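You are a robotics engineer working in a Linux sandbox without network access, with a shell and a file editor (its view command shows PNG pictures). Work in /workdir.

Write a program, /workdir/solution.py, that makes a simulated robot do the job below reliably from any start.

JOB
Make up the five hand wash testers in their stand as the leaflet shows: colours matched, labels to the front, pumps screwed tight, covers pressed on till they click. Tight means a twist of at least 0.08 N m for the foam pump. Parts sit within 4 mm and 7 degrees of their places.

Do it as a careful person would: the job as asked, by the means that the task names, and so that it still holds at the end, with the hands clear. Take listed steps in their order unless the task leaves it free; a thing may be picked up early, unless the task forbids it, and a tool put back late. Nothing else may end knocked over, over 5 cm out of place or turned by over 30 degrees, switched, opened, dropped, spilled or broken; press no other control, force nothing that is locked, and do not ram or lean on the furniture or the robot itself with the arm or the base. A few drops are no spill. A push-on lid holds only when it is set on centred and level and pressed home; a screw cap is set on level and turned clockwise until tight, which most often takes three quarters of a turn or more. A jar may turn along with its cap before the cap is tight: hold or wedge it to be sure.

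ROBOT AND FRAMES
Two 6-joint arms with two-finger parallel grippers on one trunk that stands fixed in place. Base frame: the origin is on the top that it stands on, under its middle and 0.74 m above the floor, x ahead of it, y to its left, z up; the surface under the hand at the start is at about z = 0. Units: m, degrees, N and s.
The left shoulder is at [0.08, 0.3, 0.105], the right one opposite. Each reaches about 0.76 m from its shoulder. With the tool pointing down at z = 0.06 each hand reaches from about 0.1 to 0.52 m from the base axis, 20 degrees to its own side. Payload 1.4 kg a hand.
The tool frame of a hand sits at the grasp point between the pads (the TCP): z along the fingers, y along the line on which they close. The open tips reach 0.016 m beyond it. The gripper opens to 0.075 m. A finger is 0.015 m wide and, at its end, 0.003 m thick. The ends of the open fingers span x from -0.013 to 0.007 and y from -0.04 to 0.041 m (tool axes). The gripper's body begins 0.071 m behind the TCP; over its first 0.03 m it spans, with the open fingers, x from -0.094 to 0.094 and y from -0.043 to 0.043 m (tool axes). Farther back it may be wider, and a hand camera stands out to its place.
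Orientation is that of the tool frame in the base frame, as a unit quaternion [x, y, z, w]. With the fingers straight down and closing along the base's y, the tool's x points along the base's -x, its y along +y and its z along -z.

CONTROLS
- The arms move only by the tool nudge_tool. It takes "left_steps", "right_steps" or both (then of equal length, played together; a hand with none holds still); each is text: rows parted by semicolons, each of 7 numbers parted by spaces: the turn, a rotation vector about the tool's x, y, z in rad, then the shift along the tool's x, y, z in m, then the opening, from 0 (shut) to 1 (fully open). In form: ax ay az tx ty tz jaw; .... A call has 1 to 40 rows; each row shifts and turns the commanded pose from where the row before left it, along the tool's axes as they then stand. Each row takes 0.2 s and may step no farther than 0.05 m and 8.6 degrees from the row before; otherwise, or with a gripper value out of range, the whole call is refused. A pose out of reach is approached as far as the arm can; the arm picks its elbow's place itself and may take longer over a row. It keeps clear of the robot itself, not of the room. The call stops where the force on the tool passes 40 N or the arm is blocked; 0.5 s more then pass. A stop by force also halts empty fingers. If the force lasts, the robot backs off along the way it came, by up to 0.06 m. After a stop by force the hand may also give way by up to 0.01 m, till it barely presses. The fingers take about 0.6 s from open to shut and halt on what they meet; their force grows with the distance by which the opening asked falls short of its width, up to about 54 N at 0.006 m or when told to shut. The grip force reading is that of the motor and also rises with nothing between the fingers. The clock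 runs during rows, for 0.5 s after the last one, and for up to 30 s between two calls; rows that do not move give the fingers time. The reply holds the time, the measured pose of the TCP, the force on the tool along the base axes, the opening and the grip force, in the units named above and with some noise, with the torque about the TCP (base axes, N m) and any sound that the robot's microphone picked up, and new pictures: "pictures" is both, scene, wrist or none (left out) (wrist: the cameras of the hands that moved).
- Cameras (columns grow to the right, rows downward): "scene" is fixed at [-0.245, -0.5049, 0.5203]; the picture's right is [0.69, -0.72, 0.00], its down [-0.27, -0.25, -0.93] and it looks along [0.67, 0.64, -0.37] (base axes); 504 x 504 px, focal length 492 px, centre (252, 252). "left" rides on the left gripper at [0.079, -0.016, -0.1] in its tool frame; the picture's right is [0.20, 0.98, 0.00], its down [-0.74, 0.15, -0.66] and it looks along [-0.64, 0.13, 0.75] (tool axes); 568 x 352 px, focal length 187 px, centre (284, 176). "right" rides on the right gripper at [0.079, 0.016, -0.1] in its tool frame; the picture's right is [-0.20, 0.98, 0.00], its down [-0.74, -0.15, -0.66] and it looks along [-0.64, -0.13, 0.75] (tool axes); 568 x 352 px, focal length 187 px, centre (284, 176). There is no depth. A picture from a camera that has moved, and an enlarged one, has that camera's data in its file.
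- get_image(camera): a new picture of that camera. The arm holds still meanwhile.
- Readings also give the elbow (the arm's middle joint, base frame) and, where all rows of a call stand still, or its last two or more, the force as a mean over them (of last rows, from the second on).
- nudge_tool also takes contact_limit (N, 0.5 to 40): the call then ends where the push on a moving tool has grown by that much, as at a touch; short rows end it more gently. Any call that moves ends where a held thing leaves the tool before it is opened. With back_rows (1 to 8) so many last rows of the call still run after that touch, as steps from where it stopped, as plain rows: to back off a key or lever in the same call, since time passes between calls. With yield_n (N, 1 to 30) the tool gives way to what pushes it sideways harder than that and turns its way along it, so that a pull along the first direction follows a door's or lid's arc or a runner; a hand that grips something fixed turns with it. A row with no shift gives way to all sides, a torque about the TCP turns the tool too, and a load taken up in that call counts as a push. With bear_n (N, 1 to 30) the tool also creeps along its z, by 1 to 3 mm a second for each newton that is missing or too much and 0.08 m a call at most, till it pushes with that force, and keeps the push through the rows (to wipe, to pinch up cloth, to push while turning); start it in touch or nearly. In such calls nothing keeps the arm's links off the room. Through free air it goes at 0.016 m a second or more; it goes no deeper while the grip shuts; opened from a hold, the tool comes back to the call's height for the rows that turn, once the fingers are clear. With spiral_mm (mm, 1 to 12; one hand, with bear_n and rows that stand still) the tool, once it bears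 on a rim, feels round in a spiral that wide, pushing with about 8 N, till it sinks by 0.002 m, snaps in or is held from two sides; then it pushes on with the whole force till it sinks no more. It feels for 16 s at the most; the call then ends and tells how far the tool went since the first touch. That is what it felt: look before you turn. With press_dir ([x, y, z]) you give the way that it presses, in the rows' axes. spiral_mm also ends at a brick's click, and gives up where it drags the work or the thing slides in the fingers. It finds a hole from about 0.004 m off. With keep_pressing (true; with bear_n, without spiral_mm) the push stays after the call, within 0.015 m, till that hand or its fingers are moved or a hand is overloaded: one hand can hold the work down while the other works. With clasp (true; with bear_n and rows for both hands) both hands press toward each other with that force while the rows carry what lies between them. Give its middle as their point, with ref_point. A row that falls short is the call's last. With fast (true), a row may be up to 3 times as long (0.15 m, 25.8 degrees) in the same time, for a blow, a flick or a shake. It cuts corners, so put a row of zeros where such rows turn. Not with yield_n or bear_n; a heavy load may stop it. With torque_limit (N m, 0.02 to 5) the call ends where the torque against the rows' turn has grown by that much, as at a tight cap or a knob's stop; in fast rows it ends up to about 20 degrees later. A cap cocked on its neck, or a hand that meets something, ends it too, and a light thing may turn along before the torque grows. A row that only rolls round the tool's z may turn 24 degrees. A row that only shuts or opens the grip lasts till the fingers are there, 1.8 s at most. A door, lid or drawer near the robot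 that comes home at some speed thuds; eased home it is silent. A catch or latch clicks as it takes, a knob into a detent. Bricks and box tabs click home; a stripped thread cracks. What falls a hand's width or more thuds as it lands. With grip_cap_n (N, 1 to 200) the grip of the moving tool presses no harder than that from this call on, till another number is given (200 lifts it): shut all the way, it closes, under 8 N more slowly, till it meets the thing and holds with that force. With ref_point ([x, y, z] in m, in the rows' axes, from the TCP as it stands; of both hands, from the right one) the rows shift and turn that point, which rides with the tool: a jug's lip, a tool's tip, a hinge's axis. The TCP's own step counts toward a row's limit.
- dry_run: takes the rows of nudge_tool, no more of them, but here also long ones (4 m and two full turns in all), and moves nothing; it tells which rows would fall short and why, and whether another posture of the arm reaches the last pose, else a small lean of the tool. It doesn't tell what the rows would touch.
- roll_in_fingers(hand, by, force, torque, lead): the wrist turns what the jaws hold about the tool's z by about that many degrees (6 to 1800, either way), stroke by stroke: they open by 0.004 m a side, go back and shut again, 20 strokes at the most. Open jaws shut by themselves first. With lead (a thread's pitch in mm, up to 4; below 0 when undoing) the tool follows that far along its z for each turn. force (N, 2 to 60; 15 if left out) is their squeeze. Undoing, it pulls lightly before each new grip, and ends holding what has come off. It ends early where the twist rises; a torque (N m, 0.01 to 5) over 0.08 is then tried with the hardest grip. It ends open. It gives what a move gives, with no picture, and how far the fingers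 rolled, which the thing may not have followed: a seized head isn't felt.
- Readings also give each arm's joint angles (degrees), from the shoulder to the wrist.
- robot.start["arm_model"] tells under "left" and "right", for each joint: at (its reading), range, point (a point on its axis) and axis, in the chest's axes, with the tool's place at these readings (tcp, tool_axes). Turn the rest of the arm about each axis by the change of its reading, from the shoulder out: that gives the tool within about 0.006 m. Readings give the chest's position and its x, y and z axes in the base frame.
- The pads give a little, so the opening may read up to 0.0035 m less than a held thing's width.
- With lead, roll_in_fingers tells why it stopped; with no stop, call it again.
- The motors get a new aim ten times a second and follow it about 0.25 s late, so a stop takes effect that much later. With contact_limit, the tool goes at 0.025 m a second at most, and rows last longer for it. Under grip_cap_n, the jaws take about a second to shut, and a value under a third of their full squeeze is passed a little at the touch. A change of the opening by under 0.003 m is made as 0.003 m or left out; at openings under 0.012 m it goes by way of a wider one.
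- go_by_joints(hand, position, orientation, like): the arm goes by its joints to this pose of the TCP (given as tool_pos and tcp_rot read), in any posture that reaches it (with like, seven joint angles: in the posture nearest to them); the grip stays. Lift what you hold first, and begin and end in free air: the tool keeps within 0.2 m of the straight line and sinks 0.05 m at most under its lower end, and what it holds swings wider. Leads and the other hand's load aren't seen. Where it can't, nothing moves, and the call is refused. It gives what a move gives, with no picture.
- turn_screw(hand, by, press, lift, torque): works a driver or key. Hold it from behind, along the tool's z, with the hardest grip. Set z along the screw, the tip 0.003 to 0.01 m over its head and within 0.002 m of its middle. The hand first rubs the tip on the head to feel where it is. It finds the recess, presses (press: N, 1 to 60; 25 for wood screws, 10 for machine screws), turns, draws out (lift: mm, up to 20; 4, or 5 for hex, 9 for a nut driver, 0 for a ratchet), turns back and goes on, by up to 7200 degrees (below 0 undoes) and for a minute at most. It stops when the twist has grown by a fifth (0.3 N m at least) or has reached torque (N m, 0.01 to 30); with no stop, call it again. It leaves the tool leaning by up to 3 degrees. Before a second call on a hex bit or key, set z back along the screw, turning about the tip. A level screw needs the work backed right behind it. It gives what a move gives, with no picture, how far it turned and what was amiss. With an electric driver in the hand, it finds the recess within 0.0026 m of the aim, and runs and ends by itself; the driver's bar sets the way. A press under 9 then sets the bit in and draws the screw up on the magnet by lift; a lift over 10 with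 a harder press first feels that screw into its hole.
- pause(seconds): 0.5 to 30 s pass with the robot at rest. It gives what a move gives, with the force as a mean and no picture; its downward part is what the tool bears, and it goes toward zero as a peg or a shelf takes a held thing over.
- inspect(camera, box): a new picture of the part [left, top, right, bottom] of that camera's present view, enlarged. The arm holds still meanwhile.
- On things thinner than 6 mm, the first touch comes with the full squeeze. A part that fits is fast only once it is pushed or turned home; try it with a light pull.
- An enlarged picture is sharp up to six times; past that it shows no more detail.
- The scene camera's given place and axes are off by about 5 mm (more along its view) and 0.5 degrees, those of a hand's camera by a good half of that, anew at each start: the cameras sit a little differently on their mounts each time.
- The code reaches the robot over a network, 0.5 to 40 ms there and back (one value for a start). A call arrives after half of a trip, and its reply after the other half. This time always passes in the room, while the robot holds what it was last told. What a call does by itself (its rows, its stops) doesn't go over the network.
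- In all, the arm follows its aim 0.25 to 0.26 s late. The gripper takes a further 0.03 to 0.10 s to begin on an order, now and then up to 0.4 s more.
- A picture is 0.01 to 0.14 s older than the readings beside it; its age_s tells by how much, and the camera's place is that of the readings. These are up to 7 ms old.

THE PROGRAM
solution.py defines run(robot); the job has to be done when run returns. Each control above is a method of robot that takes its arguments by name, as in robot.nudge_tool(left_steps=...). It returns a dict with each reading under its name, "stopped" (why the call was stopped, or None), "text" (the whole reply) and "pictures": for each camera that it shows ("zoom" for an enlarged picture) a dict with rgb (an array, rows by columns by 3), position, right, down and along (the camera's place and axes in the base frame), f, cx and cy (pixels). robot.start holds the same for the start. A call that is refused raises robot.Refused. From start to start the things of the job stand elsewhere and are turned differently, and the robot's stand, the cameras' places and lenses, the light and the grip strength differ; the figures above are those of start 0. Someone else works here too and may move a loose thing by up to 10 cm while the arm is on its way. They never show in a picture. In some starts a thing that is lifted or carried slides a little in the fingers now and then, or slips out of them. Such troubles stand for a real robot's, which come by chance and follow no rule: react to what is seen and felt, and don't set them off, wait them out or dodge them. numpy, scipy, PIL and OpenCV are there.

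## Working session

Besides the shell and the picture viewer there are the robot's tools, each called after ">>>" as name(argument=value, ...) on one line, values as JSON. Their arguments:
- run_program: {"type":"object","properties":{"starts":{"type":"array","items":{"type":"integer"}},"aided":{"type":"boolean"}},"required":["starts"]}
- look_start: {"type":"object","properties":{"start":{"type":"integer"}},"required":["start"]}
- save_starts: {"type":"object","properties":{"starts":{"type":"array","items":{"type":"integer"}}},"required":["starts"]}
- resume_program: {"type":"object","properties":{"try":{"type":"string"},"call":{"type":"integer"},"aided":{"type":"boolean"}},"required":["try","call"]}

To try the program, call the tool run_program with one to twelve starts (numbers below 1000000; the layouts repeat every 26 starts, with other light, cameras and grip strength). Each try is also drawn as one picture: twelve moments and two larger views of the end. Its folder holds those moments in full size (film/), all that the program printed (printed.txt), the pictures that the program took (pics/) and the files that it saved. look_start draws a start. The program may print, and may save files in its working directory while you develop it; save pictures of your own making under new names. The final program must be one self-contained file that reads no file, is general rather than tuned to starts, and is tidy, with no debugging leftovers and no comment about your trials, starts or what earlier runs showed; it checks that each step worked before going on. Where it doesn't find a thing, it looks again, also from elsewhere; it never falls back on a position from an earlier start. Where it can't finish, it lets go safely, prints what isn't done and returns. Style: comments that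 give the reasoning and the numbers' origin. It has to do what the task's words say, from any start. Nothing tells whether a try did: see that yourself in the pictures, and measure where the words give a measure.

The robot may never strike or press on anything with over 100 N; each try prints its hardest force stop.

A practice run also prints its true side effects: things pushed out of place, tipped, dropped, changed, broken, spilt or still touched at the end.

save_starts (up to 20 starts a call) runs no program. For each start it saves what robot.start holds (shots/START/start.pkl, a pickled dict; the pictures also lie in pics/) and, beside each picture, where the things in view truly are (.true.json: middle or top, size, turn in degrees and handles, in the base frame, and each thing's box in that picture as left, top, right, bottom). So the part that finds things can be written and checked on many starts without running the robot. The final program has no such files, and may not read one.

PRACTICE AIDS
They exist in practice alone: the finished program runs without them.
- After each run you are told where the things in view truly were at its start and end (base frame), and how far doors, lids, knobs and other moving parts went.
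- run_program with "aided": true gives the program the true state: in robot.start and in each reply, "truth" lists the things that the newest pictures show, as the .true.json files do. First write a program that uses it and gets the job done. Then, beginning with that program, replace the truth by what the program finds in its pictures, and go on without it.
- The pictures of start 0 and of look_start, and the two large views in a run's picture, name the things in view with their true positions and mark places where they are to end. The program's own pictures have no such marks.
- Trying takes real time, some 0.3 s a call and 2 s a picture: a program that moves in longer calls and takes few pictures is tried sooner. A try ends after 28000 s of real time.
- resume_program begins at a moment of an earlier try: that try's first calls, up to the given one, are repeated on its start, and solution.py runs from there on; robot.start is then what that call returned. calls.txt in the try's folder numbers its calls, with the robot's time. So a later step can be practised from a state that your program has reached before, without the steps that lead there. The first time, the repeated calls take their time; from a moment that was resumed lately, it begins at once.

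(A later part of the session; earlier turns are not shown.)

```bash
cd /workdir && cat src/6*.py src/70*.py
```

```text
# ---------------------------------------------------------------- an arm

# Measured on the arms, shoulder to wrist: the joints' springs (N m / rad), how far friction leaves each
# short of its aim, and the play between its motor, which is read, and its link.
STIFFNESS = np.array([80.0, 80.0, 80.0, 10.0, 10.0, 10.0])
DEADBAND = np.array([0.4, 0.68, 0.62, 0.66, 0.55, 0.5]) * DEG
PLAY = np.array([0.15, 0.05, 0.04, 0.04, 0.12, 0.09]) * DEG
# How far the readings are off for good, and how far that wanders with the posture.
OFFSET = np.array([0.8, 0.8, 0.8, 3.5, 3.5, 3.5]) * DEG
SLACK = np.array([0.1, 0.1, 0.1, 0.18, 0.18, 0.18]) * DEG
ROW_SHIFT, ROW_TURN = 0.033, 7.2 * DEG    # a row may take 0.05 m and 8.6 degrees; the rest is for the lead


class Stopped(Trouble):
    """The robot ended a move early."""


class Arm:
    """One arm. The poses it is given and tells are true ones, as far as the filter knows them.

    Its state in the filter: six joint offsets, six slacks that fade as it moves, and a shift.
    """

    def __init__(self, robot, side, belief, lens_frame):
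        self.robot, self.side, self.belief = robot, side, belief
        self.sign = 1 if side == "left" else -1
        self.chain = Chain(robot.start["arm_model"][side], np.array(robot.start["chest position"]))
        self.state, self.q, self.play = np.zeros(15), self.chain.at.copy(), np.zeros(6)
        self.sag = np.zeros(6)
        self.opening, self.held, self.partner, self.sounds = FULL_OPENING, None, None, ""
        belief.admit(self, np.r_[OFFSET, SLACK, [3 * MM] * 3])
        self.fingers = [Thing(finger_shape(s), parent=self) for s in (1, -1)]
        self.limbs = [self.limb(k) for k in (1, 2, 3)]
        self.read(robot.start)
        self.aim, self.aim_known = self.q, False
        self.lens = belief.admit(Thing(LENS, inverse(self.frame) @ lens_frame, self), [2.5 * MM] * 3 + [0.3 * DEG] * 3)
        self.body = self.fingers + self.limbs + [self.lens, Thing(HAND, np.eye(4), self)]

    def limb(self, k):
        """The link after joint k as a rod, 45 mm in radius."""
        a, b = self.chain.points[k:k + 2]
        limb = Thing(Shape([turned(None, (-40, 45), (size(b - a) / MM + 40, 45))]))
        across = np.cross(UP, unit(b - a))
        limb.link, limb.home = k, pose(a, rot(unit(across) * math.acos(unit(b - a)[2])))
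        return limb

    # ---- where it is

    def adjust(self, state, step):
        self.state = state + step
        self.offsets = self.state[:6] + self.state[6:12]
        self.angles = self.q + self.offsets - PLAY * self.play
        # Whatever the offsets, the hand starts within millimetres of where it is read.
        at_start = self.chain.forward(self.chain.at + self.state[:6])[:3, 3]
        self.shift = self.state[12:] + self.chain.home[:3, 3] - at_start
        self.frame, self.rates = shifted(self.chain.forward(self.angles), self.shift), None

    def motion(self, n):
        if self.rates is None:
            screws = self.chain.screws(self.angles, -self.shift)
            at_start = self.chain.screws(self.chain.at + self.state[:6], self.chain.home[:3, 3])
            self.rates = np.hstack([screws - np.eye(6, 3) @ at_start[:3], screws, np.eye(6, 3)])
        M = np.zeros((6, n))
        M[:, self.slot] = self.rates
        return M

    def read(self, reply):
        self.reply = reply
        # The angles come rounded to 0.1 degrees; the pose, good to 0.1 mm, sharpens them.
        q = np.radians(self.reading("joint angles"))[REAL_JOINTS]
        told = pose(self.reading("tool_pos"), from_quaternion(self.reading("tcp_rot")))
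        weight = 1 / np.array([0.1 * MM] * 3 + [0.06 * DEG] * 3)
        J = self.chain.screws(q, told[:3, 3]) * weight[:, None]
        q += np.linalg.solve(J.T @ J + np.eye(6) / (0.04 * DEG) ** 2, J.T @ (weight * gap(self.chain.forward(q), told)))
        turn, self.q = q - self.q, q
        self.play = np.clip(self.play + turn / (0.25 * DEG), -1, 1)
        keep = 0.98 * np.exp(-np.abs(turn).sum() / (40 * DEG) - np.minimum(np.abs(turn) / (3 * DEG), 0.1))
        slack, P = np.arange(6, 12) + self.slot.start, self.belief.P
        P[slack, :] *= keep[:, None]
        P[:, slack] *= keep
        P[slack, slack] += SLACK ** 2 * (1 - keep ** 2)
        P[slack - 6, slack - 6] += (SLACK / 4) ** 2 * (1 - keep ** 2)
        self.adjust(self.state * np.r_[np.ones(6), keep, np.ones(3)], 0)
        self.width = self.reading("width")
        for finger, side in zip(self.fingers, (1, -1)):
            finger.state = pose((0, side * self.width / 2, 0))
        links = self.chain.links(self.angles)
        for limb in self.limbs:
            limb.state = shifted(links[limb.link] @ limb.home, self.shift)

    def reading(self, name):
        return self.reply[f"{self.side}_{name}"]

    def solve(self, T):
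        """The readings at which the hand truly has these poses."""
        return self.chain.solve(shifted(T, -self.shift)) - self.offsets

    def forward(self, q):
        return shifted(self.chain.forward(q + self.offsets), self.shift)

    def balls(self, q, opening):
        """Balls that fill hand and arm, for an array of readings and openings: (poses, balls, 4)."""
        hand = hand_balls(np.broadcast_to(opening, len(q)))
        hand[:, -1, :3] += self.lens.state[:3, 3]
        links = shifted(self.chain.links(q + self.offsets), self.shift)
        p = self.chain.points
        arm = [carried(links[:, k], np.r_[point, 0.045][None])
               for k, point in ((1, (p[1] + 2 * p[2]) / 3), (2, p[2]), (2, (2 * p[2] + p[3]) / 3),
                                (2, (p[2] + 2 * p[3]) / 3), (2, p[3]), (3, p[4]))]
        return np.concatenate([carried(links[:, 5] @ self.chain.home, hand)] + arm, 1)

    # ---- how it moves

    def steps(self, start, end):
        """Joint aims that lead from start to end, each within one row's reach of the last."""
        step = gap(*self.chain.forward(np.array([start, end])))
        if size(step[:3]) < 0.048 and size(step[3:]) < 8.4 * DEG:
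            return [end]
        return self.steps(start, (start + end) / 2) + self.steps((start + end) / 2, end)

    def as_text(self, aims):
        """The robot's rows for going from the first of the joint aims through the others."""
        poses = self.chain.forward(np.array(aims))
        rows = [(*rotvec(D[:3, :3]), *D[:3, 3], self.opening / FULL_OPENING) for D in np.linalg.inv(poses[:-1]) @ poses[1:]]
        return {f"{self.side}_steps": "; ".join(" ".join(f"{v:.6f}" for v in row) for row in rows)}

    def send(self, aims, **options):
        """Plays one row for each set of joint aims, or several where one would be too long."""
        path = [self.aim]
        for aim in aims:
            path += self.steps(path[-1], aim)
        for first in range(0, len(path) - 1, 40):
            stretch = path[first:first + 41]
            self.read(self.robot.nudge_tool(**self.as_text(stretch), pictures="none", **options))
            self.aim, stopped = stretch[-1], self.reply["stopped"]
            self.sounds += "".join(line for line in self.reply["text"].splitlines() if line.startswith("heard"))
            if stopped:
                self.aim, self.aim_known = self.q, False
                raise Stopped(f"the {self.side} arm stopped: {stopped}")
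            if self.held and self.empty:
                raise Trouble(f"the {self.held.name} has slipped out")

    def rehearse(self, path):
        """Asks the robot whether it would follow a path: if it swerves round itself, it may hit other things."""
        self.learn_aim()
        rows = self.rows(np.vstack([self.q, path]), 1.0)[1:]
        rows = rows[::-1][::math.ceil(len(rows) / 40)][::-1]
        if not self.robot.dry_run(**self.as_text([self.aim, *rows]))["every row is in reach"]:
            raise Trouble(f"the {self.side} arm would come too near the robot itself")

    @property
    def empty(self):
        """Whether the fingers are nearer together than the thinnest hold, a pump's tube, lets them come."""
        return self.width < 1.6 * MM

    def learn_aim(self):
        """Rows count from the last aim, which is not told. A move by joints to where it is sets it."""
        if not self.aim_known:
            here, T = self.q, self.chain.forward(self.q)
            try:
                self.read(self.robot.go_by_joints(hand=self.side, position=T[:3, 3].tolist(),
                                                  orientation=to_quaternion(T[:3, :3]).tolist()))
                self.aim, self.aim_known = here, True
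            except self.robot.Refused:
                self.aim = here

    def rows(self, path, pace):
        """A path through joint readings, cut into rows of even speed."""
        fine = np.vstack([np.linspace(a, b, 8, endpoint=False) for a, b in zip(path, path[1:])] + [path[-1]])
        poses = self.chain.forward(fine)
        shift = np.linalg.norm(np.diff(poses[:, :3, 3], axis=0), axis=1) / ROW_SHIFT
        turn = np.linalg.norm(np.diff(poses[:, :3, :3], axis=0), axis=(1, 2)) / math.sqrt(2) / ROW_TURN
        run = np.r_[0, np.cumsum(np.maximum(shift, turn))] / pace
        marks = np.linspace(0, run[-1], math.ceil(run[-1] + 1e-6) + 1)
        return np.array([np.interp(marks, run, joint) for joint in fine.T]).T

    def follow(self, path, pace=1.0, free=True, **options):
        """Runs along joint readings, each aim leading by the joint's deadband, and rests without strain.

        What the joints then miss by in free air is partly the arm's weight, and is allowed for next time.
        """
        if self.chain.room(np.array(path)).min() < min(self.chain.room(self.q), 0) - 1 * DEG:
            raise Trouble(f"a pose is out of the {self.side} arm's reach")
        self.learn_aim()
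        rows = self.rows(np.vstack([self.q, path]), pace)
        aims = rows[1:] + np.clip(np.diff(rows, axis=0) / (0.1 * DEG), -1, 1) * DEADBAND
        aims = np.vstack([aims, aims[-1], aims[-1], rows[-1]]) + self.sag
        self.send(np.clip(aims, self.chain.low, self.chain.high), **options)
        # In free air the hand comes to rest within 8 mm of its aim.
        miss = size(gap(*self.chain.forward(np.array([self.q, rows[-1]])))[:3])
        if np.abs(rows[-1] - self.q).max() > 8 * DEG or (free and miss > 11 * MM):
            self.aim, self.aim_known = self.q, False
            raise Stopped(f"the {self.side} arm was held up")
        if free:
            ran = np.abs(rows[-1] - rows[max(len(rows) - 4, 0)]) > 0.3 * DEG
            self.sag = np.clip(self.sag + 0.3 * ran * (rows[-1] - self.q), -1.5 * DEG, 1.5 * DEG)

    def line(self, goal, pace=1.0, free=True):
        """Goes straight to a pose."""
        step = gap(self.frame, goal)
        shares = np.linspace(0, 1, 2 + int(size(step[:3]) / (10 * MM) + size(step[3:]) / (4 * DEG)))[1:]
        path = self.solve(np.array([moved(self.frame, step * share) for share in shares]))
        # A motor has to cross its play before the link follows.
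        way = np.clip((path[-1] + self.offsets - self.angles) / (0.1 * DEG), -1, 1)
        self.follow(path + PLAY * np.where(np.abs(way) == 1, way, self.play), pace, free)

    def eased(self, T, room=3 * DEG):
        """The readings for a pose, leant outward as little as the wrist's range demands; None if that fails."""
        outward = unit((T[:3, 3] - self.chain.points[0]) * (1, 1, 0))
        q = self.solve(np.array([moved(T, np.r_[0, 0, 0, np.cross(outward, UP) * a * DEG]) for a in range(0, 61, 2)]))
        q[:, 5] = np.clip(q[:, 5], self.chain.low[5] + room, self.chain.high[5] - room)
        good = self.chain.room(q) > 0.99 * room
        return q[good.argmax()] if good.any() else None

    def retreat(self, step, pace=0.5):
        """Shifts the hand out of a tight spot, as far and as straight as the arm allows."""
        path = [self.eased(shifted(self.frame, step * share), 0.5 * DEG) for share in np.linspace(0, 1, 7)[1:]]
        self.follow([self.q] + [q for q in path if q is not None], pace, free=False)

    def back_off(self, distance):
        self.retreat(-distance * self.frame[:3, 2])

    def settle(self, goal, tolerance, point=(0, 0, 0)):
        """Corrects until a point (tool frame) is within the tolerance of where the goal puts it."""
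        for attempt in range(6):
            miss = size(place(goal, point) - place(self.frame, point)) + 0.02 * size(gap(self.frame, goal)[3:])
            if miss < tolerance:
                break
            if attempt > 1 and miss > tolerance + 3 * MM:
                raise Trouble(f"something is in the {self.side} hand's way")
            if attempt < 5:
                self.line(goal)

    def jaws(self, opening, force=None):
        """Opens or shuts at rest; the fingers need about a second."""
        self.opening = opening
        self.send(np.tile(self.aim, (5, 1)), **({"grip_cap_n": force} if force else {}))
# ---------------------------------------------------------------- finding things

CELL = 6 * MM
GRID = np.stack(np.meshgrid(np.arange(0.02, 0.74, CELL), np.arange(-0.5, 0.62, CELL), [0.0]), -1)
TOP = GRID.reshape(-1, 3)    # spots all over the work top
COMPASS = ring(0, 1000, n=3)[:, :2]


def paint_of(thing):
    return thing.colour or "wood"


def look_up(image, pixels):
    """The image's values at the pixels; not a number outside it."""
    x, y = np.round(pixels).astype(int).T
    inside = (x >= 0) & (y >= 0) & (x < image.shape[1]) & (y < image.shape[0])
    return np.where(inside, image[y * inside, x * inside], np.nan).T


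def unexplained(picture, look, known):
    """Where the picture shows a paint that none of the known things accounts for."""
    share = picture.share(look).copy()
    for thing in known:
        if paint_of(thing) == look:
            for solid in thing.shape.solids:
                pixels, depth = picture.project(place(thing.frame, solid.coarse))
                if depth.min() > 0.015:
                    hull = cv2.convexHull(np.round(pixels).astype(np.int32))
                    cv2.fillConvexPoly(share, hull, 0)
                    cv2.polylines(share, [hull], True, 0, 3)
    return share


def outline_score(picture, share, shape, frames, tolerance):
    """For each frame: along how much of the painted outline there is paint just inside and none outside."""
    corners = np.vstack([solid.coarse for solid in shape.painted])
    corners = corners[ConvexHull(corners).vertices]
    pixels, depth = picture.project(corners @ frames[:, :3, :3].transpose(0, 2, 1) + frames[:, None, :3, 3])
    ends = np.take_along_axis(pixels, (pixels @ COMPASS.T).argmax(1)[..., None], 1)
    sides = np.roll(ends, -1, 1) - ends
    length = np.linalg.norm(sides, axis=2) + 1e-6
    out = sides[..., ::-1] * (1, -1) / length[..., None]
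    out *= np.maximum(tolerance * picture.f / np.maximum(depth.mean(1), 0.03), 2)[:, None, None]
    score = 0
    for part in (1 / 6, 1 / 2, 5 / 6):
        middle = np.clip(ends + part * sides, -1e4, 1e4)
        score = score + np.nan_to_num(look_up(share, middle - out) * (1 - look_up(share, middle + out))) / 3
    return (score * length).sum(1) / length.sum(1) * (depth.min(1) > 0.015)


def likeliest(thing, frames, pictures, known, count=3):
    """A few of the frames, unlike each other, at which the thing's outline best fits the unexplained paint."""
    shares = [unexplained(picture, paint_of(thing), known) for picture in pictures]
    score = sum(outline_score(p, share, thing.shape, frames, 5 * MM) ** 2 for p, share in zip(pictures, shares))
    best = []
    while len(best) < count and score.max(initial=0) > 0.1:
        best.append(frames[score.argmax()])
        cosines = (frames[:, :3, :3] * best[-1][:3, :3]).sum(1)
        alike = ((np.abs(cosines[:, 0]) > 0.85) | (thing.shape in (PUMP, COVER))) & (cosines[:, 2] > 0.85)
        score[alike & (np.linalg.norm(frames[:, :3, 3] - best[-1][:3, 3], axis=1) < 0.02)] = 0
    return best


def guesses(thing, postures, pictures, known, spots):
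    """The likeliest places for a thing, over one of the spots and in one of the postures (frames over the origin)."""
    hearts = (postures @ np.r_[thing.shape.painted[0].centre, 1])[:, :3]
    votes = np.zeros(len(spots))
    for picture in pictures:
        pixels, depth = picture.project(spots + hearts[0, 2] * UP)
        # Closing the gaps keeps labels and holes from outvoting the paint round them.
        share = cv2.blur(unexplained(picture, paint_of(thing), known), (3, 3))
        filled = cv2.morphologyEx(share, cv2.MORPH_CLOSE, np.ones((15, 15)))
        votes += np.nan_to_num(look_up(filled, np.clip(pixels, -1e4, 1e4))) * (depth > 0.015)
    cells = np.argsort(-votes)[:min(1500, 16000 // len(postures))]
    cells = spots[cells[votes[cells] > 0.5]]
    centred = np.tile(shifted(postures, -hearts * (1, 1, 0)), (len(cells), 1, 1, 1))
    return likeliest(thing, shifted(centred, cells[:, None]).reshape(-1, 4, 4), pictures, known)


def tumbled(part, step_deg):
    """Postures of a part at every slant and heading, in even steps, with the middle of its paint at the origin."""
    spins = [0] if part.kind.round else range(0, 180, step_deg)
    return np.array([standing(0, 0, 0, heading) @ pose(R=rot((0, slant * DEG, 0))) @ standing(0, 0, 0, spin * DEG)
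                     for slant in range(0, 181, step_deg) for spin in spins
                     for heading in np.linspace(0, 2 * math.pi, 1 + round(360 / step_deg * math.sin(slant * DEG)), False)]
                    ) @ pose(-part.shape.painted[0].centre)


def guesses_askew(part, pictures, known, spots):
    """The likeliest places for a part that has fallen onto or against something: first roughly, then finely."""
    space = np.concatenate([spots + UP * z for z in np.arange(15, 120, 10) * MM])
    around = np.array(list(itertools.product((-6, 0, 6), repeat=3))) * MM
    hearts = [place(T, part.shape.painted[0].centre) for T in guesses(part, tumbled(part, 60), pictures, known, space)]
    fine = tumbled(part, 18 if part.kind.round else 26)
    return [frame for heart in hearts for frame in guesses(part, fine, pictures, known, heart + around)]


def slid(state):
    """The places in the hand (tool frame) that a part can reach by sliding along the pads and swinging between them."""
    slides = [pose(PAD + (x * MM, 0, z * MM), rot((0, swing * DEG, 0)))
              for x in range(-28, 29, 4) for z in range(-12, 41, 4) for swing in range(-64, 65, 8)]
    return np.array(slides) @ pose(-PAD) @ state


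def along_tube(frame, pictures):
    """A lying pump's frame, turned about its collar until its tube runs along a thin line in the pictures.

    Its head may be propped up by the nozzle or by something under it, so all flatter slants are tried.
    """
    rest, collar = PUMPS.rests[1], place(frame, PUMPS.grip)
    swings, slants = (grid.ravel() * DEG for grid in np.meshgrid(np.arange(-24, 25, 2), np.arange(0, -17, -2)))
    axes = turns(UP, math.atan2(frame[1, 2], frame[0, 2]) + swings) @ turns((0, 1, 0), slants) @ rest[:3, :3]
    collar[2] = place(rest, PUMPS.grip)[2]
    tube = collar + axes[:, None, :, 2] * (np.arange(3, 40, 4) * MM - PUMPS.grip[2])[:, None]
    score = 0.05 * (slants - np.abs(swings))
    for picture in pictures:
        pixels, depth = picture.project(tube)
        run = pixels[:, :1] - pixels[:, -1:]
        aside = run[..., ::-1] * (1, -1) / (np.linalg.norm(run, axis=2, keepdims=True) + 1e-6)
        aside = aside * np.maximum(4.5 * MM * picture.f / np.maximum(depth, 0.03), 2.5)[..., None]
        left, middle, right = (np.log(picture.sample(pixels + k * aside).mean(2) + 6) for k in (-1, 0, 1))
        lighter = np.clip(middle - np.maximum(left, right), 0, 0.2)
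        score = score + (lighter * picture.shows(pixels, depth)).mean(1)
    return pose(collar, axes[score.argmax()]) @ pose(-PUMPS.grip)


def pocket_row(picture):
    """The likeliest place for the stand: five dark holes in a row, each with wood all round it."""
    light = np.log(picture.rgb.mean(2) + 6)

    def around(image, radius):
        """The image's mean on a circle about each spot, level with the stand's top."""
        pixels, depth = picture.project(TOP + ring(STAND_TOP / MM, radius, n=3)[:, None])
        return look_up(image, np.clip(pixels, -1e4, 1e4)).mean(0) * (depth.min(0) > 0.015)

    # A circle of 31 mm runs between a pocket's corners (29 mm) and the stand's sides (35 mm).
    holes = around(picture.share("wood"), 31) * np.clip(around(light, 31) - around(light, 8), 0, 0.6)
    holes = np.nan_to_num(holes).reshape(GRID.shape[:2])
    # Widened peaks still line up when the camera is some degrees off.
    holes = holes + cv2.dilate(holes, np.ones((3, 3)))
    best = (-1, None)
    for yaw in np.arange(0, 180, 3) * DEG:
        cells = np.outer(list(POCKET_X.values()), (math.sin(yaw), math.cos(yaw))) / CELL
        score = sum(np.roll(holes, cell, (0, 1)) for cell in np.round(cells).astype(int))
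        best = max(best, (score.max(), standing(*TOP[score.argmax()], yaw)), key=FIRST)
    return best[1]


def coarse_correction(belief, picture, things):
    """A first guess for a camera that may be degrees off: the best of many draws from the belief."""
    n = len(belief.P)
    values, vectors = np.linalg.eigh(belief.P)
    draws = np.random.default_rng(0).normal(size=(4000, n)) * np.sqrt(np.maximum(values, 0)) @ vectors.T
    lens, score = picture.follow_camera(n), 0
    for thing in things:
        twists = draws @ (thing.motion(n) - lens).T
        frames = np.tile(thing.frame, (len(draws), 1, 1))
        frames[:, :3] += np.cross(twists[:, 3:, None], thing.frame[None, :3], axis=1)
        frames[:, :3, 3] += twists[:, :3]
        score = score + outline_score(picture, picture.share(paint_of(thing)), thing.shape, frames, 8 * MM) * thing.shape.radius
    return draws[np.argmax(score)]


def wall_seam(pictures, nearest):
    """The y of the dark seam at the foot of the left wall, from `nearest` outward; far off if there is none."""
    across, along = np.arange(nearest, 0.62, MM), np.arange(0.12, 0.6, 4 * MM)
    spots, score = np.stack(np.broadcast_arrays(along, across[:, None], 0.0), -1), 0
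    for picture in pictures:
        pixels, depth = picture.project(np.array([spots + (0, aside * MM, 0) for aside in (-9, 0, 9)]))
        before, on, beyond = (np.log(picture.sample(each).mean(2) + 6) for each in pixels)
        score = score + (np.clip(np.minimum(before, beyond) - on, 0, 0.2) * picture.shows(pixels, depth).all(0)).mean(1)
    return across[score.argmax() if score.max() > 0.2 else -1]
```

```bash
cd /workdir && cat src/75*.py
```

```text
# ---------------------------------------------------------------- the work top as seen

TURN_ABOUT = standing(0, 0, 0, math.pi)


def patch(xs, y, zs):
    return np.array([(x, y, z) for x in xs for z in zs]) * MM


def grown(thing, margin):
    """The corners of a box round a thing, with a margin."""
    return place(thing.frame, list(itertools.product(*zip(thing.shape.low - margin, thing.shape.high + margin))))


class World:
    """The robot, the things of the job, and all looking at them."""

    def __init__(self, robot):
        self.robot, self.belief = robot, Belief()
        first = robot.start["pictures"]
        self.balance = {name: grey_balance(data["rgb"]) for name, data in first.items()}
        self.whole = {name: Picture(data, 1) for name, data in first.items()}
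        lenses = {name: picture.frame for name, picture in self.whole.items()}
        self.camera = self.belief.admit(Thing(None, lenses["scene"]), [5 * MM, 5 * MM, 8 * MM] + [0.5 * DEG] * 3)
        self.arms = [Arm(robot, side, self.belief, lenses[side]) for side in ("left", "right")]
        self.arms[1].partner, self.arms[0].partner = self.arms
        self.stand, self.rack = Thing(STAND, np.eye(4), name="stand"), Thing(RACK, np.eye(4), name="rack")
        self.stand.facing = 0.0
        self.bottles = [Part(BOTTLES, colour, self.stand) for colour in COLOURS]
        self.pumps = [Part(PUMPS, bottle.colour, bottle) for bottle in self.bottles]
        self.covers = [Part(COVERS, pump.colour, pump) for pump in self.pumps]
        self.parts, self.spots, self.surroundings = self.bottles + self.covers + self.pumps, TOP, []
        self.things = [self.belief.admit(thing, np.zeros(6)) for thing in [self.stand, self.rack] + self.parts]

    def known(self, but=None):
        return [thing for thing in self.things if thing.found and thing is not but]

    def lay(self, thing, frame, shift_mm, turn_deg):
        """Takes a thing to rest by itself at about this place. Even on the flat, a pump can have various slants."""
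        self.belief.put(thing, frame)
        height, lean = (shift_mm, turn_deg) if thing.askew else (0.2, 0.15)
        self.belief.doubt(thing, (shift_mm, shift_mm, height), (lean, lean, turn_deg))
        if thing.shape is PUMP:
            slant = (1, 1, 0) if thing.upright else (0, 2.5, 0)
            self.belief.doubt(thing, (0.5, 0.5, 0.5), slant, thing.frame @ pose(thing.kind.grip))
        thing.found = True

    def stack(self, part, height, lean_deg):
        """Takes a part to stand on its base, about this high over its seat."""
        self.belief.put(part, shifted(part.goal, UP * height), part.base)
        self.belief.doubt(part, (0.6, 0.6, 3), (lean_deg, lean_deg, 0) if part.kind.round else (0.7, 0.7, 1.5))
        part.found, part.askew = True, False

    def lose(self, part):
        self.belief.attach(part, None)
        part.found = part.fast = False

    def allow_for_touches(self, wanted=None):
        """Any touch can shift the stand a little, and the part that a hand is after."""
        self.belief.doubt(self.stand, (0.4, 0.4, 0.01), (0.01, 0.01, 0.15))
        if wanted and wanted.parent is None:
            self.belief.doubt(wanted, (1, 1, 0.02), (0.02, 0.02, 1.5))

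    # ---- pictures

    def shoot(self, arm=None, focus=None):
        """A picture from a hand or from the scene camera; with a focus, enlarged to just hold these points."""
        name = arm.side if arm else "scene"
        if focus is None:
            return self.develop(self.robot.get_image(camera=name)["pictures"][name], arm)
        whole = self.mount(self.whole[name], arm)
        pixels = np.clip(whole.project(focus)[0], 0, whole.extent)
        half = whole.extent / 2 * np.clip(1.15 * (np.ptp(pixels, axis=0) / whole.extent).max(), 1 / 6, 0.9)
        middle = np.clip((pixels.max(0) + pixels.min(0)) / 2, half, whole.extent - half)
        box = np.round(np.r_[middle - half, middle + half]).astype(int).tolist()
        return self.develop(self.robot.inspect(camera=name, box=box)["pictures"]["zoom"], arm)

    def close_views(self, eyes, focus):
        """Enlarged pictures of some points from each hand, or the scene camera (None), that can see a part of them."""
        wholes = [self.mount(self.whole[arm.side if arm else "scene"], arm) for arm in eyes]
        return [self.shoot(arm, focus) for arm, whole in zip(eyes, wholes) if whole.sees(focus).mean() > 0.15]

    def develop(self, data, arm=None):
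        return self.mount(Picture(data, self.balance[arm.side if arm else "scene"]), arm)

    def mount(self, picture, arm):
        """Ties a picture to its camera as that now stands."""
        picture.camera = arm.lens if arm else self.camera
        picture.frame, picture.replies = picture.camera.frame, [each.reply for each in self.arms]
        picture.screens = [thing for each in self.arms for thing in each.body if thing is not picture.camera]
        picture.screens += [thing for thing in self.surroundings
                            if thing.shape.distance(place(inverse(thing.frame), picture.frame[None, :3, 3]))[0] > 10 * MM]
        return picture

    def recall(self, picture):
        """Sets the arms, in the belief, as they stood for an earlier picture."""
        for arm, reply in zip(self.arms, picture.replies):
            if reply is not arm.reply:
                arm.read(reply)
        picture.frame = picture.camera.frame

    def fit(self, *pictures):
        """Corrects the belief by pictures of one moment and tells how well each thing's outline was met.

        If little fits, the first one's camera may be far off and is searched for; if that fails too,
        the pictures are not used.
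        """
        things, saved = self.known(), self.belief.save()
        for search in (False, True):
            start = coarse_correction(self.belief, pictures[0], things) if search and pictures else None
            support = self.belief.fit(pictures, things, things, start)
            if share_met(sum(support.values(), np.zeros(2))) > 0.3:
                return support
            self.belief.restore(saved)
        for picture in pictures:
            picture.frame = picture.camera.frame
        return {thing: counts * (1, 0) for thing, counts in support.items()}

    def read_faces(self, *pictures):
        """Weighs up which side has the stand's tags and which side of each bottle has its label."""
        for picture, thing in itertools.product(pictures, [self.stand] + self.bottles):
            if thing.found:
                for sign, frame in ((1, thing.frame), (-1, thing.frame @ TURN_ABOUT)):
                    thing.facing += sign * self.front_sign(picture, thing, frame)
                if thing.facing < 0:
                    self.turn_about(thing)

    def paint_at(self, picture, points, look, but):
        """The paint's share at those of the points that are in view."""
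        return look_up(picture.share(look), picture.project(points[picture.sees(points, self.known(but))])[0])

    def front_sign(self, picture, thing, frame):
        """Above 0 if the -y face, with the thing at frame, looks like a front; below 0 if it looks plain."""
        to_eye = picture.frame[:3, 3] - place(frame, thing.shape.middle + (0, thing.shape.low[1], 0))
        if unit(to_eye) @ frame[:3, 1] > -0.2:
            return 0.0

        def seen(points, look):
            return self.paint_at(picture, place(frame, points), look, but=thing)

        if thing is self.stand:
            tags = [patch(x / MM + np.arange(-20, 21, 8), -34.8, (11, 23)) for x in POCKET_X.values()]
            painted = sum(seen(tag, colour).sum() for tag, colour in zip(tags, COLOURS))
            return (painted - seen(np.vstack(tags), "wood").sum()) / 30
        # Paint above and below the label shows that nothing unknown hides the face.
        border, label = (seen(patch(range(-14, 15, 7), -15.7, zs), thing.colour) for zs in ((22, 68), (36, 44, 52, 60)))
        return (1 - 2 * label).sum() / 20 if len(border) >= 3 and border.mean() > 0.6 else 0.0

    def turn_about(self, thing):
        """Swaps a thing's front and back in the belief; its outline, and what rides on it, stay put."""
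        for rider in self.things:
            if rider.parent is thing:
                rider.state = TURN_ABOUT @ rider.state
        thing.state, thing.facing = thing.state @ TURN_ABOUT, -thing.facing
        signs = np.array([-1, -1, 1, -1, -1, 1])
        self.belief.P[thing.slot, :] *= signs[:, None]
        self.belief.P[:, thing.slot] *= signs

    # ---- searching

    def try_places(self, thing, frames, pictures, shift_mm=5, turn_deg=8):
        """Fits the thing from each of the frames. Returns the best share of its outline met, and where."""
        saved, was_found, best = self.belief.save(), thing.found, (0.0, None)
        for frame in frames:
            self.lay(thing, frame, shift_mm, turn_deg)
            share = share_met(self.belief.fit(pictures, [thing], self.known())[thing])
            if thing.shape is PUMP and not thing.upright and not thing.askew:
                self.lay(thing, along_tube(thing.frame, pictures), 2, 2)
                share = share_met(self.belief.fit(pictures, [thing], self.known())[thing])
            best = max(best, (share, thing.frame), key=FIRST)
            self.belief.restore(saved)
        thing.found = was_found
        return best

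    def spots_near(self, thing, within):
        return self.spots[np.linalg.norm((self.spots - place(thing.frame, thing.shape.middle))[:, :2], axis=1) < within]

    def find(self, part, pictures, least, ways):
        """Takes the best place for a part, if at least that share of its outline is met there.

        The ways are tried until one fits well: 1 the proper way up, 2 also lying, 3 also askew near its last place.
        """
        known, best = self.known(but=part), (least, None, False)
        for k, rest in enumerate(part.kind.rests if ways > 1 else part.kind.rests[:1]):
            if best[0] < 0.7 or best[1] is None:
                postures = yaws(rest, 15) if k else rest[None] if part.kind.round else yaws(rest, 20, 180)
                part.askew = False
                share, frame = self.try_places(part, guesses(part, postures, pictures, known, self.spots), pictures)
                best = max(best, (share, frame, False), key=FIRST)
        if ways > 2 and best[0] < 0.7:
            part.askew = True
            share, frame = self.try_places(part, guesses_askew(part, pictures, known, self.spots_near(part, 0.35)), pictures)
            # With more freedom anything fits a little better.
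            best = max(best, (0.85 * share, frame, True), key=FIRST)
        _, frame, part.askew = best
        if frame is not None:
            self.lay(part, frame, 2.5, 4)
            part.facing = 0.0

    def vacant(self, part, picture):
        """Whether the picture has a clear view of the part's place, and none of its paint is there."""
        body = part.shape.painted[0]
        points = place(part.frame, body.centre + 0.7 * (body.coarse - body.centre))
        paint = self.paint_at(picture, points, part.colour, but=part)
        return len(paint) > 0.7 * len(points) and paint.mean() < 0.15

    def relocate(self, thing, share, pictures, within):
        """Looks near its place for a thing whose outline was poorly met. True if it fits clearly better there."""
        stills, turned_by = [picture.still() for picture in pictures], np.arange(-40, 41, 5) * DEG
        postures = np.array([standing(0, 0, 0, a) for a in turned_by]) @ shifted(thing.frame, -thing.frame[:3, 3] * (1, 1, 0))
        frames = guesses(thing, postures, stills, self.known(but=thing), self.spots_near(thing, within))
        better, frame = self.try_places(thing, [thing.frame] + frames, stills)
        if better < max(0.5, share + 0.12):
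            return False
        self.lay(thing, frame, 3, 4)
        self.belief.fit(pictures, [thing], self.known())
        return True

    def follow_up(self, pictures, support, wanted):
        """Deals with loose things that are not where they were. Someone may have moved one by 10 cm."""
        for thing, counts in support.items():
            share = share_met(counts, 5)
            if thing in (self.stand, self.rack):
                if share < 0.15 and counts[0] > 80 and self.relocate(thing, share, pictures, 0.12):
                    raise Trouble(f"the {thing.name} has been moved")
            elif thing.parent is None and counts[0] > 8 and share < (0.5 if thing is wanted else 0.3):
                # A poor match alone may come from gloss or shade, or from something unknown in the way.
                if any(self.vacant(thing, picture) for picture in pictures) and share < 0.3:
                    thing.found = False
                elif thing is wanted and not self.relocate(thing, share, pictures, 0.04) and share < 0.15:
                    thing.found = False

    def find_stand(self, pictures):
        """Finds the stand in the picture that shows it best. That may be from a camera still degrees off."""
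        saved, best = self.belief.save(), (0.0, None, None)
        for picture in pictures:
            self.recall(picture)
            before = self.belief.save()
            self.lay(self.stand, pocket_row(picture), 15, 5)
            counts = self.belief.fit([picture], [self.stand], self.known())[self.stand]
            best = max(best, (share_met(counts, 100), self.belief.save(), picture), key=FIRST)
            self.belief.restore(before)
        self.stand.found, self.stand.facing = best[0] > 0.4, 0.0
        if self.stand.found:
            self.recall(best[2])
        self.belief.restore(best[1] if self.stand.found else saved)

    def count_pockets(self, pictures):
        """A stand that is taken to be one pocket farther along also fits fairly well: tries both ways."""
        here = self.stand.frame
        frames = [here @ pose((k * POCKET_PITCH, 0, 0)) for k in (0, -1, 1)]
        frame = self.try_places(self.stand, frames, pictures, 2, 0.5)[1]
        if size(gap(here, frame)[:3]) > POCKET_PITCH / 2:
            self.lay(self.stand, frame, 3, 1)
            self.stand.facing = 0.0

    def find_rack(self, pictures):
        """The rack lies along the pumps that hang in it; any of its five holes may be empty."""
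        spots = np.array([p.frame[:3, 3] for p in self.pumps if p.found and p.upright and p.parent is None])
        if len(spots) >= 2:
            spots *= (1, 1, 0)
            along = np.linalg.svd(spots - spots.mean(0))[2][0]
            centres = [spots[0] + along * k * RACK_PITCH for k in range(-2, 3)]
            frames = [standing(*c, math.atan2(along[1], along[0])) for c in centres
                      if np.abs((spots - c) @ along).max() < 2.5 * RACK_PITCH]
            share, frame = self.try_places(self.rack, frames, pictures, 3, 1.5)
            if share > 0.25:
                self.lay(self.rack, frame, 2, 1)


def share_met(counts, discount=15):
    """The share of an outline that was met by edges; a short outline counts for less."""
    return counts[1] / (counts[0] + discount)
```

```bash
cd /workdir && cat src/80*.py
```

```text
# ---------------------------------------------------------------- planning

FAR = 0.03    # clearances over this make no difference
HOVER, APPROACH, SPARE_OPENING = 18 * MM, 60 * MM, 15 * MM
SCREW_OPENING = 44 * MM
SLIDE = 25 * MM    # room kept under a load, which may slide down in the fingers
STOPOVER = 4.0    # what a new grip is worth; a finger that passes a thing by 4 mm costs about 1.3
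Carry = namedtuple("Carry", "cost arm grasp width")
# The robot's own parts, with the room that it keeps round them by its dry runs: 12 and 33 mm.
POLE = Thing(Shape([turned(None, (0, 67), (90, 67)), turned(None, (90, 52), (600, 52))]), np.eye(4))
ARM_BASE = Shape([block(None, (-45, 40), (-105, 105), (0, 22)), turned(None, (0, 85), (170, 85))])
# Left hand's x, y, z, heading and tilt for looking on while the other hand works; mirrored for the right.
PERCHES = list(itertools.product((0.18, 0.28, 0.38), (0.03, 0.17, 0.3), (0.27, 0.36), range(-150, 151, 30), (-30, 0, 30, 60)))


def own_side(arm, x, y, z, heading, tilt):
    return tool_pose((x, arm.sign * y, z), arm.sign * heading * DEG, tilt * DEG)


def in_the_way(eyes, points, balls):
    """For each eye, with its set of balls: the share of the points that are behind one of them."""
    sights, centres = points - eyes[:, None], balls[..., :3] - eyes[:, None]
    lengths = np.linalg.norm(sights, axis=2)[..., None]
    along = sights @ centres.transpose(0, 2, 1) / lengths
    aside = (centres ** 2).sum(2)[:, None] - along ** 2
    return ((along > 0.025) & (along < lengths) & (aside < balls[:, None, :, 3] ** 2)).any(2).mean(1)


def clearances(balls, things):
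    """For each set of balls (sets, balls, 4): how near it comes to the top and to each thing."""
    points, radius = balls[..., :3].reshape(-1, 3), balls[..., 3].ravel()
    low, high = points.min(0) - radius.max() - FAR, points.max(0) + radius.max() + FAR
    columns = [(points[:, 2] - radius).reshape(len(balls), -1).min(1)]
    for thing in things:
        least, middle = np.full(len(points), FAR), place(thing.frame, thing.shape.middle)
        if size(middle - np.clip(middle, low, high)) < thing.shape.radius:
            local = place(inverse(thing.frame), points)
            near = np.flatnonzero(np.maximum(thing.shape.low - local, local - thing.shape.high).max(1) < FAR + radius)
            least[near] = thing.shape.distance(local[near]) - radius[near]
        columns.append(least.reshape(len(balls), -1).min(1))
    return np.minimum(np.array(columns).T, FAR)


def crowding(clearance, wanted):
    return ((np.maximum(wanted - clearance, 0) / wanted) ** 2).sum(-1)


class Planner:
    """Chooses arms, grasps and ways that are in reach and keep clear of things."""

    def __init__(self, world):
        self.world = world
        self.fixed = self.own = [POLE] + [Thing(ARM_BASE, pose(arm.chain.points[0] * (1, 1, 0))) for arm in world.arms]

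    def fence_in(self, pictures):
        """Finds the left wall, and presumes the back wall, the leaflet and other goods just beyond the things of the job.

        Those are not searched for, so the hand keeps out of these spaces as far as the job lets it.
        """
        def box(x, y, height):
            return Thing(Shape([block(None, x, y, (0, height))]), np.eye(4))

        world = self.world
        spots = np.array([thing.frame[:3, 3] for thing in world.known()]) / MM
        # The seam lies some 5 mm before the wall's face.
        wall = wall_seam(pictures, spots[:, 1].max() * MM) / MM + 5
        self.fixed = self.own + [box((-300, 900), (wall, wall + 200), 900)]
        world.surroundings = [box((max(spots[:, 0].max() + 100, 640), 900), (-700, 700), 900), box((150, 700), (-700, -470), 450)]
        if world.rack.found:
            corners = place(world.rack.frame, RACK.corners) / MM
            (near, right, _), foot = corners.min(0), corners[:, 0].max() + 15
            left = min([wall] + [y - 35 for x, y, _ in spots if x > foot and y > 200])
            foot = max([foot] + [x + 20 for x, y, _ in spots if right < y < left])
            board = box((0, 200), (-700, left), 450)
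            board.state = pose((foot * MM, 0, 0), rot((0, 25 * DEG, 0)))
            tray, tiles = (box((near - 100, 700), (-700, right - apart), height) for apart, height in ((50, 16), (68, 64)))
            world.surroundings += [board, tray, tiles]
            # Some of those goods are painted like the parts.
            world.spots = TOP[tiles.shape.distance(TOP + UP * 0.03) > 0]

    def obstacles(self, but=None):
        return self.world.known(but) + self.fixed

    def rise(self, part, frame):
        """How far a part at this frame has to go straight up to be free of what it sits in."""
        heights = np.arange(0, 0.12, 2 * MM)
        core = np.vstack([np.zeros(4), part.shape.outposts[::6] - (0, 0, 0, 2 * MM)])
        inside = clearances(carried(shifted(np.tile(frame, (len(heights), 1, 1)), heights[:, None] * UP), core),
                            self.world.known(part))[:, 1:].min(1) < 0
        return heights[inside].max(initial=0) + HOVER

    def rate(self, arm, tools, opening, part, rise=0.0):
        """The cost of working on a part at each tool pose, with the way in and the way up; infinite if it can't be done."""
        shape, tools = tools.shape[:-2], tools.reshape(-1, 4, 4)
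        cost, opening = np.full(len(tools), np.inf), np.broadcast_to(opening, shape).ravel()
        # The pads close about level, and from above.
        chosen = np.flatnonzero((np.abs(tools[:, 2, 1]) < (0.7 if part.askew else 0.3)) & (tools[:, 2, 2] < -0.25))
        tools = tools[chosen]
        q = arm.solve(np.array([tools, backed(tools, APPROACH / 3), backed(tools, APPROACH), shifted(tools, UP * rise)]))
        room = arm.chain.room(q).min(0, initial=np.inf)
        reached = room > 2.5 * DEG
        if reached.any():
            chosen, tools, tilt = chosen[reached], tools[reached], np.arccos(-tools[reached, 2, 2].clip(-1, 1))
            balls = np.concatenate([arm.balls(each[reached], opening[chosen]) for each in q], 1)
            hard, soft = clearances(balls, self.obstacles(part)), clearances(balls, self.world.surroundings)[:, 1:]
            # Far over on the other side, the other arm is hard to keep out of the way.
            crossing = np.maximum(-arm.sign * tools[:, 1, 3] - 0.05, 0)
            cost[chosen] = (np.where(hard.min(1) > 0.5 * MM, 3 * crowding(hard, 12 * MM), np.inf) + crowding(soft, 12 * MM)
                            + crowding(room[reached, None], 12 * DEG) + (tilt / (45 * DEG)) ** 2 + (crossing / 0.1) ** 2)
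            for tried in (T for each, T in part.shunned if each is arm):
                unlike = ((tools - tried)[:, :3] / (0.7, 0.7, 0.7, 0.03)) ** 2
                cost[chosen] += 1.5 * np.exp(-unlike.sum((1, 2)))
        return cost.reshape(shape)

    def rate_grasps(self, arm, part, frames, grasps, widths):
        """Costs by frame, spin and grasp, of holding the part at each of the frames."""
        spun = frames[:, None] @ part.kind.spins
        opening = np.minimum(widths + SPARE_OPENING, FULL_OPENING)
        return self.rate(arm, spun[:, :, None] @ grasps, opening, part, self.rise(part, frames[0]))

    def stopovers(self, part):
        """Frames at which a part can be put down on free spots, to take a new grip."""
        spots = TOP[::7][(TOP[::7, 0] > 0.14) & (TOP[::7, 0] < 0.44) & (np.abs(TOP[::7, 1]) < 0.36)]
        balls = np.c_[spots + UP * 0.02, np.full(len(spots), part.shape.radius + 0.02)][:, None]
        crowd = crowding(clearances(balls, self.obstacles(part) + self.world.surroundings)[:, 1:], FAR)
        crowd += np.linalg.norm(spots - (0.28, 0, 0), axis=1)
        chosen = []
        for _ in range(7):
            chosen.append(spots[crowd.argmin()])
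            crowd[np.linalg.norm(spots - chosen[-1], axis=1) < 0.09] = np.inf
        postures = [rest[None] if part.kind.round and lean_of(rest) < 0.1 else yaws(rest, 30) for rest in part.kind.stops]
        frames = np.concatenate([shifted(np.concatenate(postures), spot) for spot in chosen])
        room = clearances(carried(frames, part.shape.outposts), self.obstacles(part) + self.world.surroundings)[:, 1:].min(1)
        return frames[room > min(12 * MM, np.median(room) - 1 * MM)]

    def costs(self, part, frames):
        """By frame, arm, spin and grasp: the cost of holding the part there."""
        kind = part.kind
        return np.stack([self.rate_grasps(arm, part, frames, kind.grasps, kind.widths) for arm in self.world.arms], 1)

    def detours(self, part, at_goal):
        """Stopovers, the cost of each grasp at each of them, and the cost of getting on from there."""
        frames = self.stopovers(part)
        there = self.costs(part, frames).min(2)
        onward = at_goal
        for _ in range(2):
            to_go = STOPOVER + (there + part.kind.costs + onward).min((1, 2))
            onward = np.minimum(at_goal, (there + to_go[:, None, None]).min(0))
        return frames, to_go, onward

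    def carry(self, part):
        """The best way to take hold of a part so as to bring it to its goal, by stopovers if need be."""
        taking = self.costs(part, part.frame[None])[0] + part.kind.costs
        onward = self.costs(part, part.goal[None])[0].min(1)
        if (taking + onward[:, None]).min() > STOPOVER:
            onward = self.detours(part, onward)[2]
        cost = taking + onward[:, None]
        a, s, g = np.unravel_index(cost.argmin(), cost.shape)
        return Carry(cost.min(), self.world.arms[a], part.kind.spins[s] @ part.kind.grasps[g], part.kind.widths[g])

    def destination(self, arm, onward=True):
        """Where to take the held part as it really lies in the hand: whether to its goal, and the frame there.

        The place that it came from is the last resort, and the first if it is not to go onward.
        """
        part, grasp = arm.held, inverse(arm.held.state)[None]

        def rate(frames):
            return self.rate_grasps(arm, part, frames, grasp, arm.width)[..., 0]

        ends, cost = part.goal[None], rate(part.goal[None]) + (0 if onward else np.inf)
        if cost.min() > STOPOVER:
            frames, to_go, _ = self.detours(part, self.costs(part, part.goal[None])[0].min(1))
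            ends = np.concatenate([ends, [part.origin], frames])
            cost = np.concatenate([cost, rate(ends[1:2]) + 50 * onward, rate(frames) + np.minimum(to_go, 100)[:, None]])
        if np.isinf(cost.min()):
            raise Trouble(f"the {part.name} can't be put down as it lies in the hand")
        end, s = np.unravel_index(cost.argmin(), cost.shape)
        return end == 0, ends[end] @ part.kind.spins[s]

    def sweep(self, pump):
        """The arm, and the hand's poses in the pump's frame, for the best long clockwise stroke."""
        kind, best = pump.kind, (np.inf, None, None)
        grasps = kind.spins[:, None] @ kind.grasps
        for arm in self.world.arms:
            worst = cost = self.rate(arm, pump.goal @ grasps, SCREW_OPENING, pump)
            for steps in range(1, 12):
                worst = np.maximum(worst, np.roll(cost, -steps, 0))
                s, g = np.unravel_index(worst.argmin(), worst.shape)
                stroke = grasps[(s + np.arange(steps, -1, -1)) % len(grasps), g]
                best = min(best, (worst.min() + 25 / steps, arm, stroke), key=FIRST)
        if best[1] is None:
            raise Trouble(f"no hand can turn the {pump.name}")
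        return best[1:]

    def push(self, cover):
        """The arm, and the hand's pose in the cover's frame, that has the shut fingers on the middle of its top.

        Pressed off its middle, a cover tips and does not click; a tilted hand touches with a known corner.
        """
        tips = np.array([tool_pose(COVER_TOP, 0, tilt * DEG) @ pose(-TIP_CORNERS[int(tilt > 0)]) for tilt in (-30, -20, -10, 10, 20, 30)])
        tips = (cover.kind.spins[:, None] @ tips).reshape(-1, 4, 4)
        cost = np.array([self.rate(arm, cover.goal @ tips, 0.0, cover) for arm in self.world.arms])
        if np.isinf(cost.min()):
            raise Trouble(f"no hand can press the {cover.name}")
        a, k = np.unravel_index(cost.argmin(), cost.shape)
        return self.world.arms[a], tips[k]

    def hemmed_in(self, arm):
        return clearances(arm.balls(arm.q[None], arm.width), self.world.known(arm.held)).min() < 15 * MM

    def ways(self, arm, goal):
        """Lists of readings that lead to the goal readings: straight, or over two raised corners."""
        ends, corners = arm.forward(np.array([arm.q, goal])), [arm.q, goal]
        yield [goal]
        for height in (0.13, 0.17, 0.21, 0.25, 0.3):
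            for k, T in enumerate(ends):
                raised = arm.eased(shifted(T, UP * (height - T[2, 3])))
                if height > T[2, 3] and raised is not None:
                    corners[k] = raised
            yield corners + [goal]
            # Half way, the hand may be drawn in to pass inside what stands far out, or go higher still.
            T = arm.forward(sum(corners) / 2)
            for step in ((arm.chain.points[0] - T[:3, 3]) * (0.25, 0.25, 0), UP * 0.06):
                between = arm.eased(shifted(T, step))
                if between is not None:
                    yield [corners[0], between, corners[1], goal]

    def route(self, arm, goal, also=()):
        """The way that keeps hand and load clearest of everything, and of these too; None if all ways touch something."""
        things, best = self.obstacles(arm.held) + list(also), (np.inf, None)
        for way in self.ways(arm, goal):
            q = arm.rows(np.array([arm.q] + way), 0.4)
            balls = below = arm.balls(q, max(arm.width, arm.opening))
            lean = 0
            if arm.held:
                frames = arm.forward(q) @ arm.held.state
                balls, below = (np.concatenate([balls, carried(shifted(frames, -UP * by), arm.held.shape.outposts)], 1)
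                                for by in (0, SLIDE))
                lean = np.arccos(np.clip(frames[:, 2, 2], -1, 1)).max() * (arm.held.kind is BOTTLES)
            hard, soft = clearances(balls, things), clearances(below, self.world.surroundings + self.world.known(arm.held))
            # No way can be clearer than its own ends.
            deepest = (hard - np.minimum(np.minimum(hard[0], hard[-1]), 0)).min()
            cost = (3 * crowding(hard, 0.025).sum() + crowding(soft, 0.025).sum() / 2 + 0.1 * len(q)
                    + (lean / (20 * DEG)) ** 2 + 1e4 * max(-deepest, 0) / FAR)
            if deepest > -3 * MM:
                best = min(best, (cost, way), key=FIRST)
        return best[1]

    def perches(self, arm, path, part, frame):
        """The best few readings for the other arm while this one goes along a path. They are clear of it and,
        if it works on a part at some frame, have a view of that which runs across that of this hand's camera."""
        other, rows = arm.partner, arm.rows(np.vstack([arm.q, path]), 1.0)
        q = other.solve(np.array([own_side(other, *perch) for perch in PERCHES]))
        q = np.vstack([other.q, q[other.chain.room(q) > 8 * DEG]])
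        balls, swept = other.balls(q, other.width), arm.balls(rows, FULL_OPENING)
        effort = np.abs(q - other.q).max(1)
        cost = 0.4 * (effort > 0) + 0.2 * effort + 10 * crowding(clearances(balls, self.obstacles() + self.world.surroundings), FAR)
        if part:
            points, lenses = place(frame, part.shape.corners[::7]), other.forward(q) @ other.lens.state
            eyes, spot = lenses[:, :3, 3], points.mean(0)
            x, y, z = spin(lenses[:, :3, :3].transpose(0, 2, 1), spot - eyes).T
            far, sight = np.linalg.norm(spot - eyes, axis=1), unit(spot - place(arm.forward(rows[-1]), arm.lens.state[:3, 3]))
            blocked = in_the_way(eyes, points, np.concatenate([balls, np.tile(swept[-1], (len(q), 1, 1))], 1))
            others = [thing for thing in self.world.known(part) if thing is not part.base] + self.world.surroundings
            for k in np.flatnonzero(cost < 3):
                blocked[k] = max(blocked[k], hidden(eyes[k], points, others).mean())
            view = 4 * blocked + 2 * ((spot - eyes) @ sight / far) ** 2 + (far / 0.6) ** 2
            cost += np.where((np.abs(x) < 1.25 * z) & (np.abs(y) < 0.75 * z), view, 7)
        swept = swept.reshape(-1, 4)
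        for k, each in enumerate(balls):
            room = (cdist(each[:, :3], swept[:, :3]) - each[:, 3:] - swept[:, 3]).min()
            cost[k] += 8 * crowding(np.array([room]), 0.07) if room > 0.025 else np.inf
        return [q[k] for k in np.argsort(cost)[:4] if np.isfinite(cost[k])]
```

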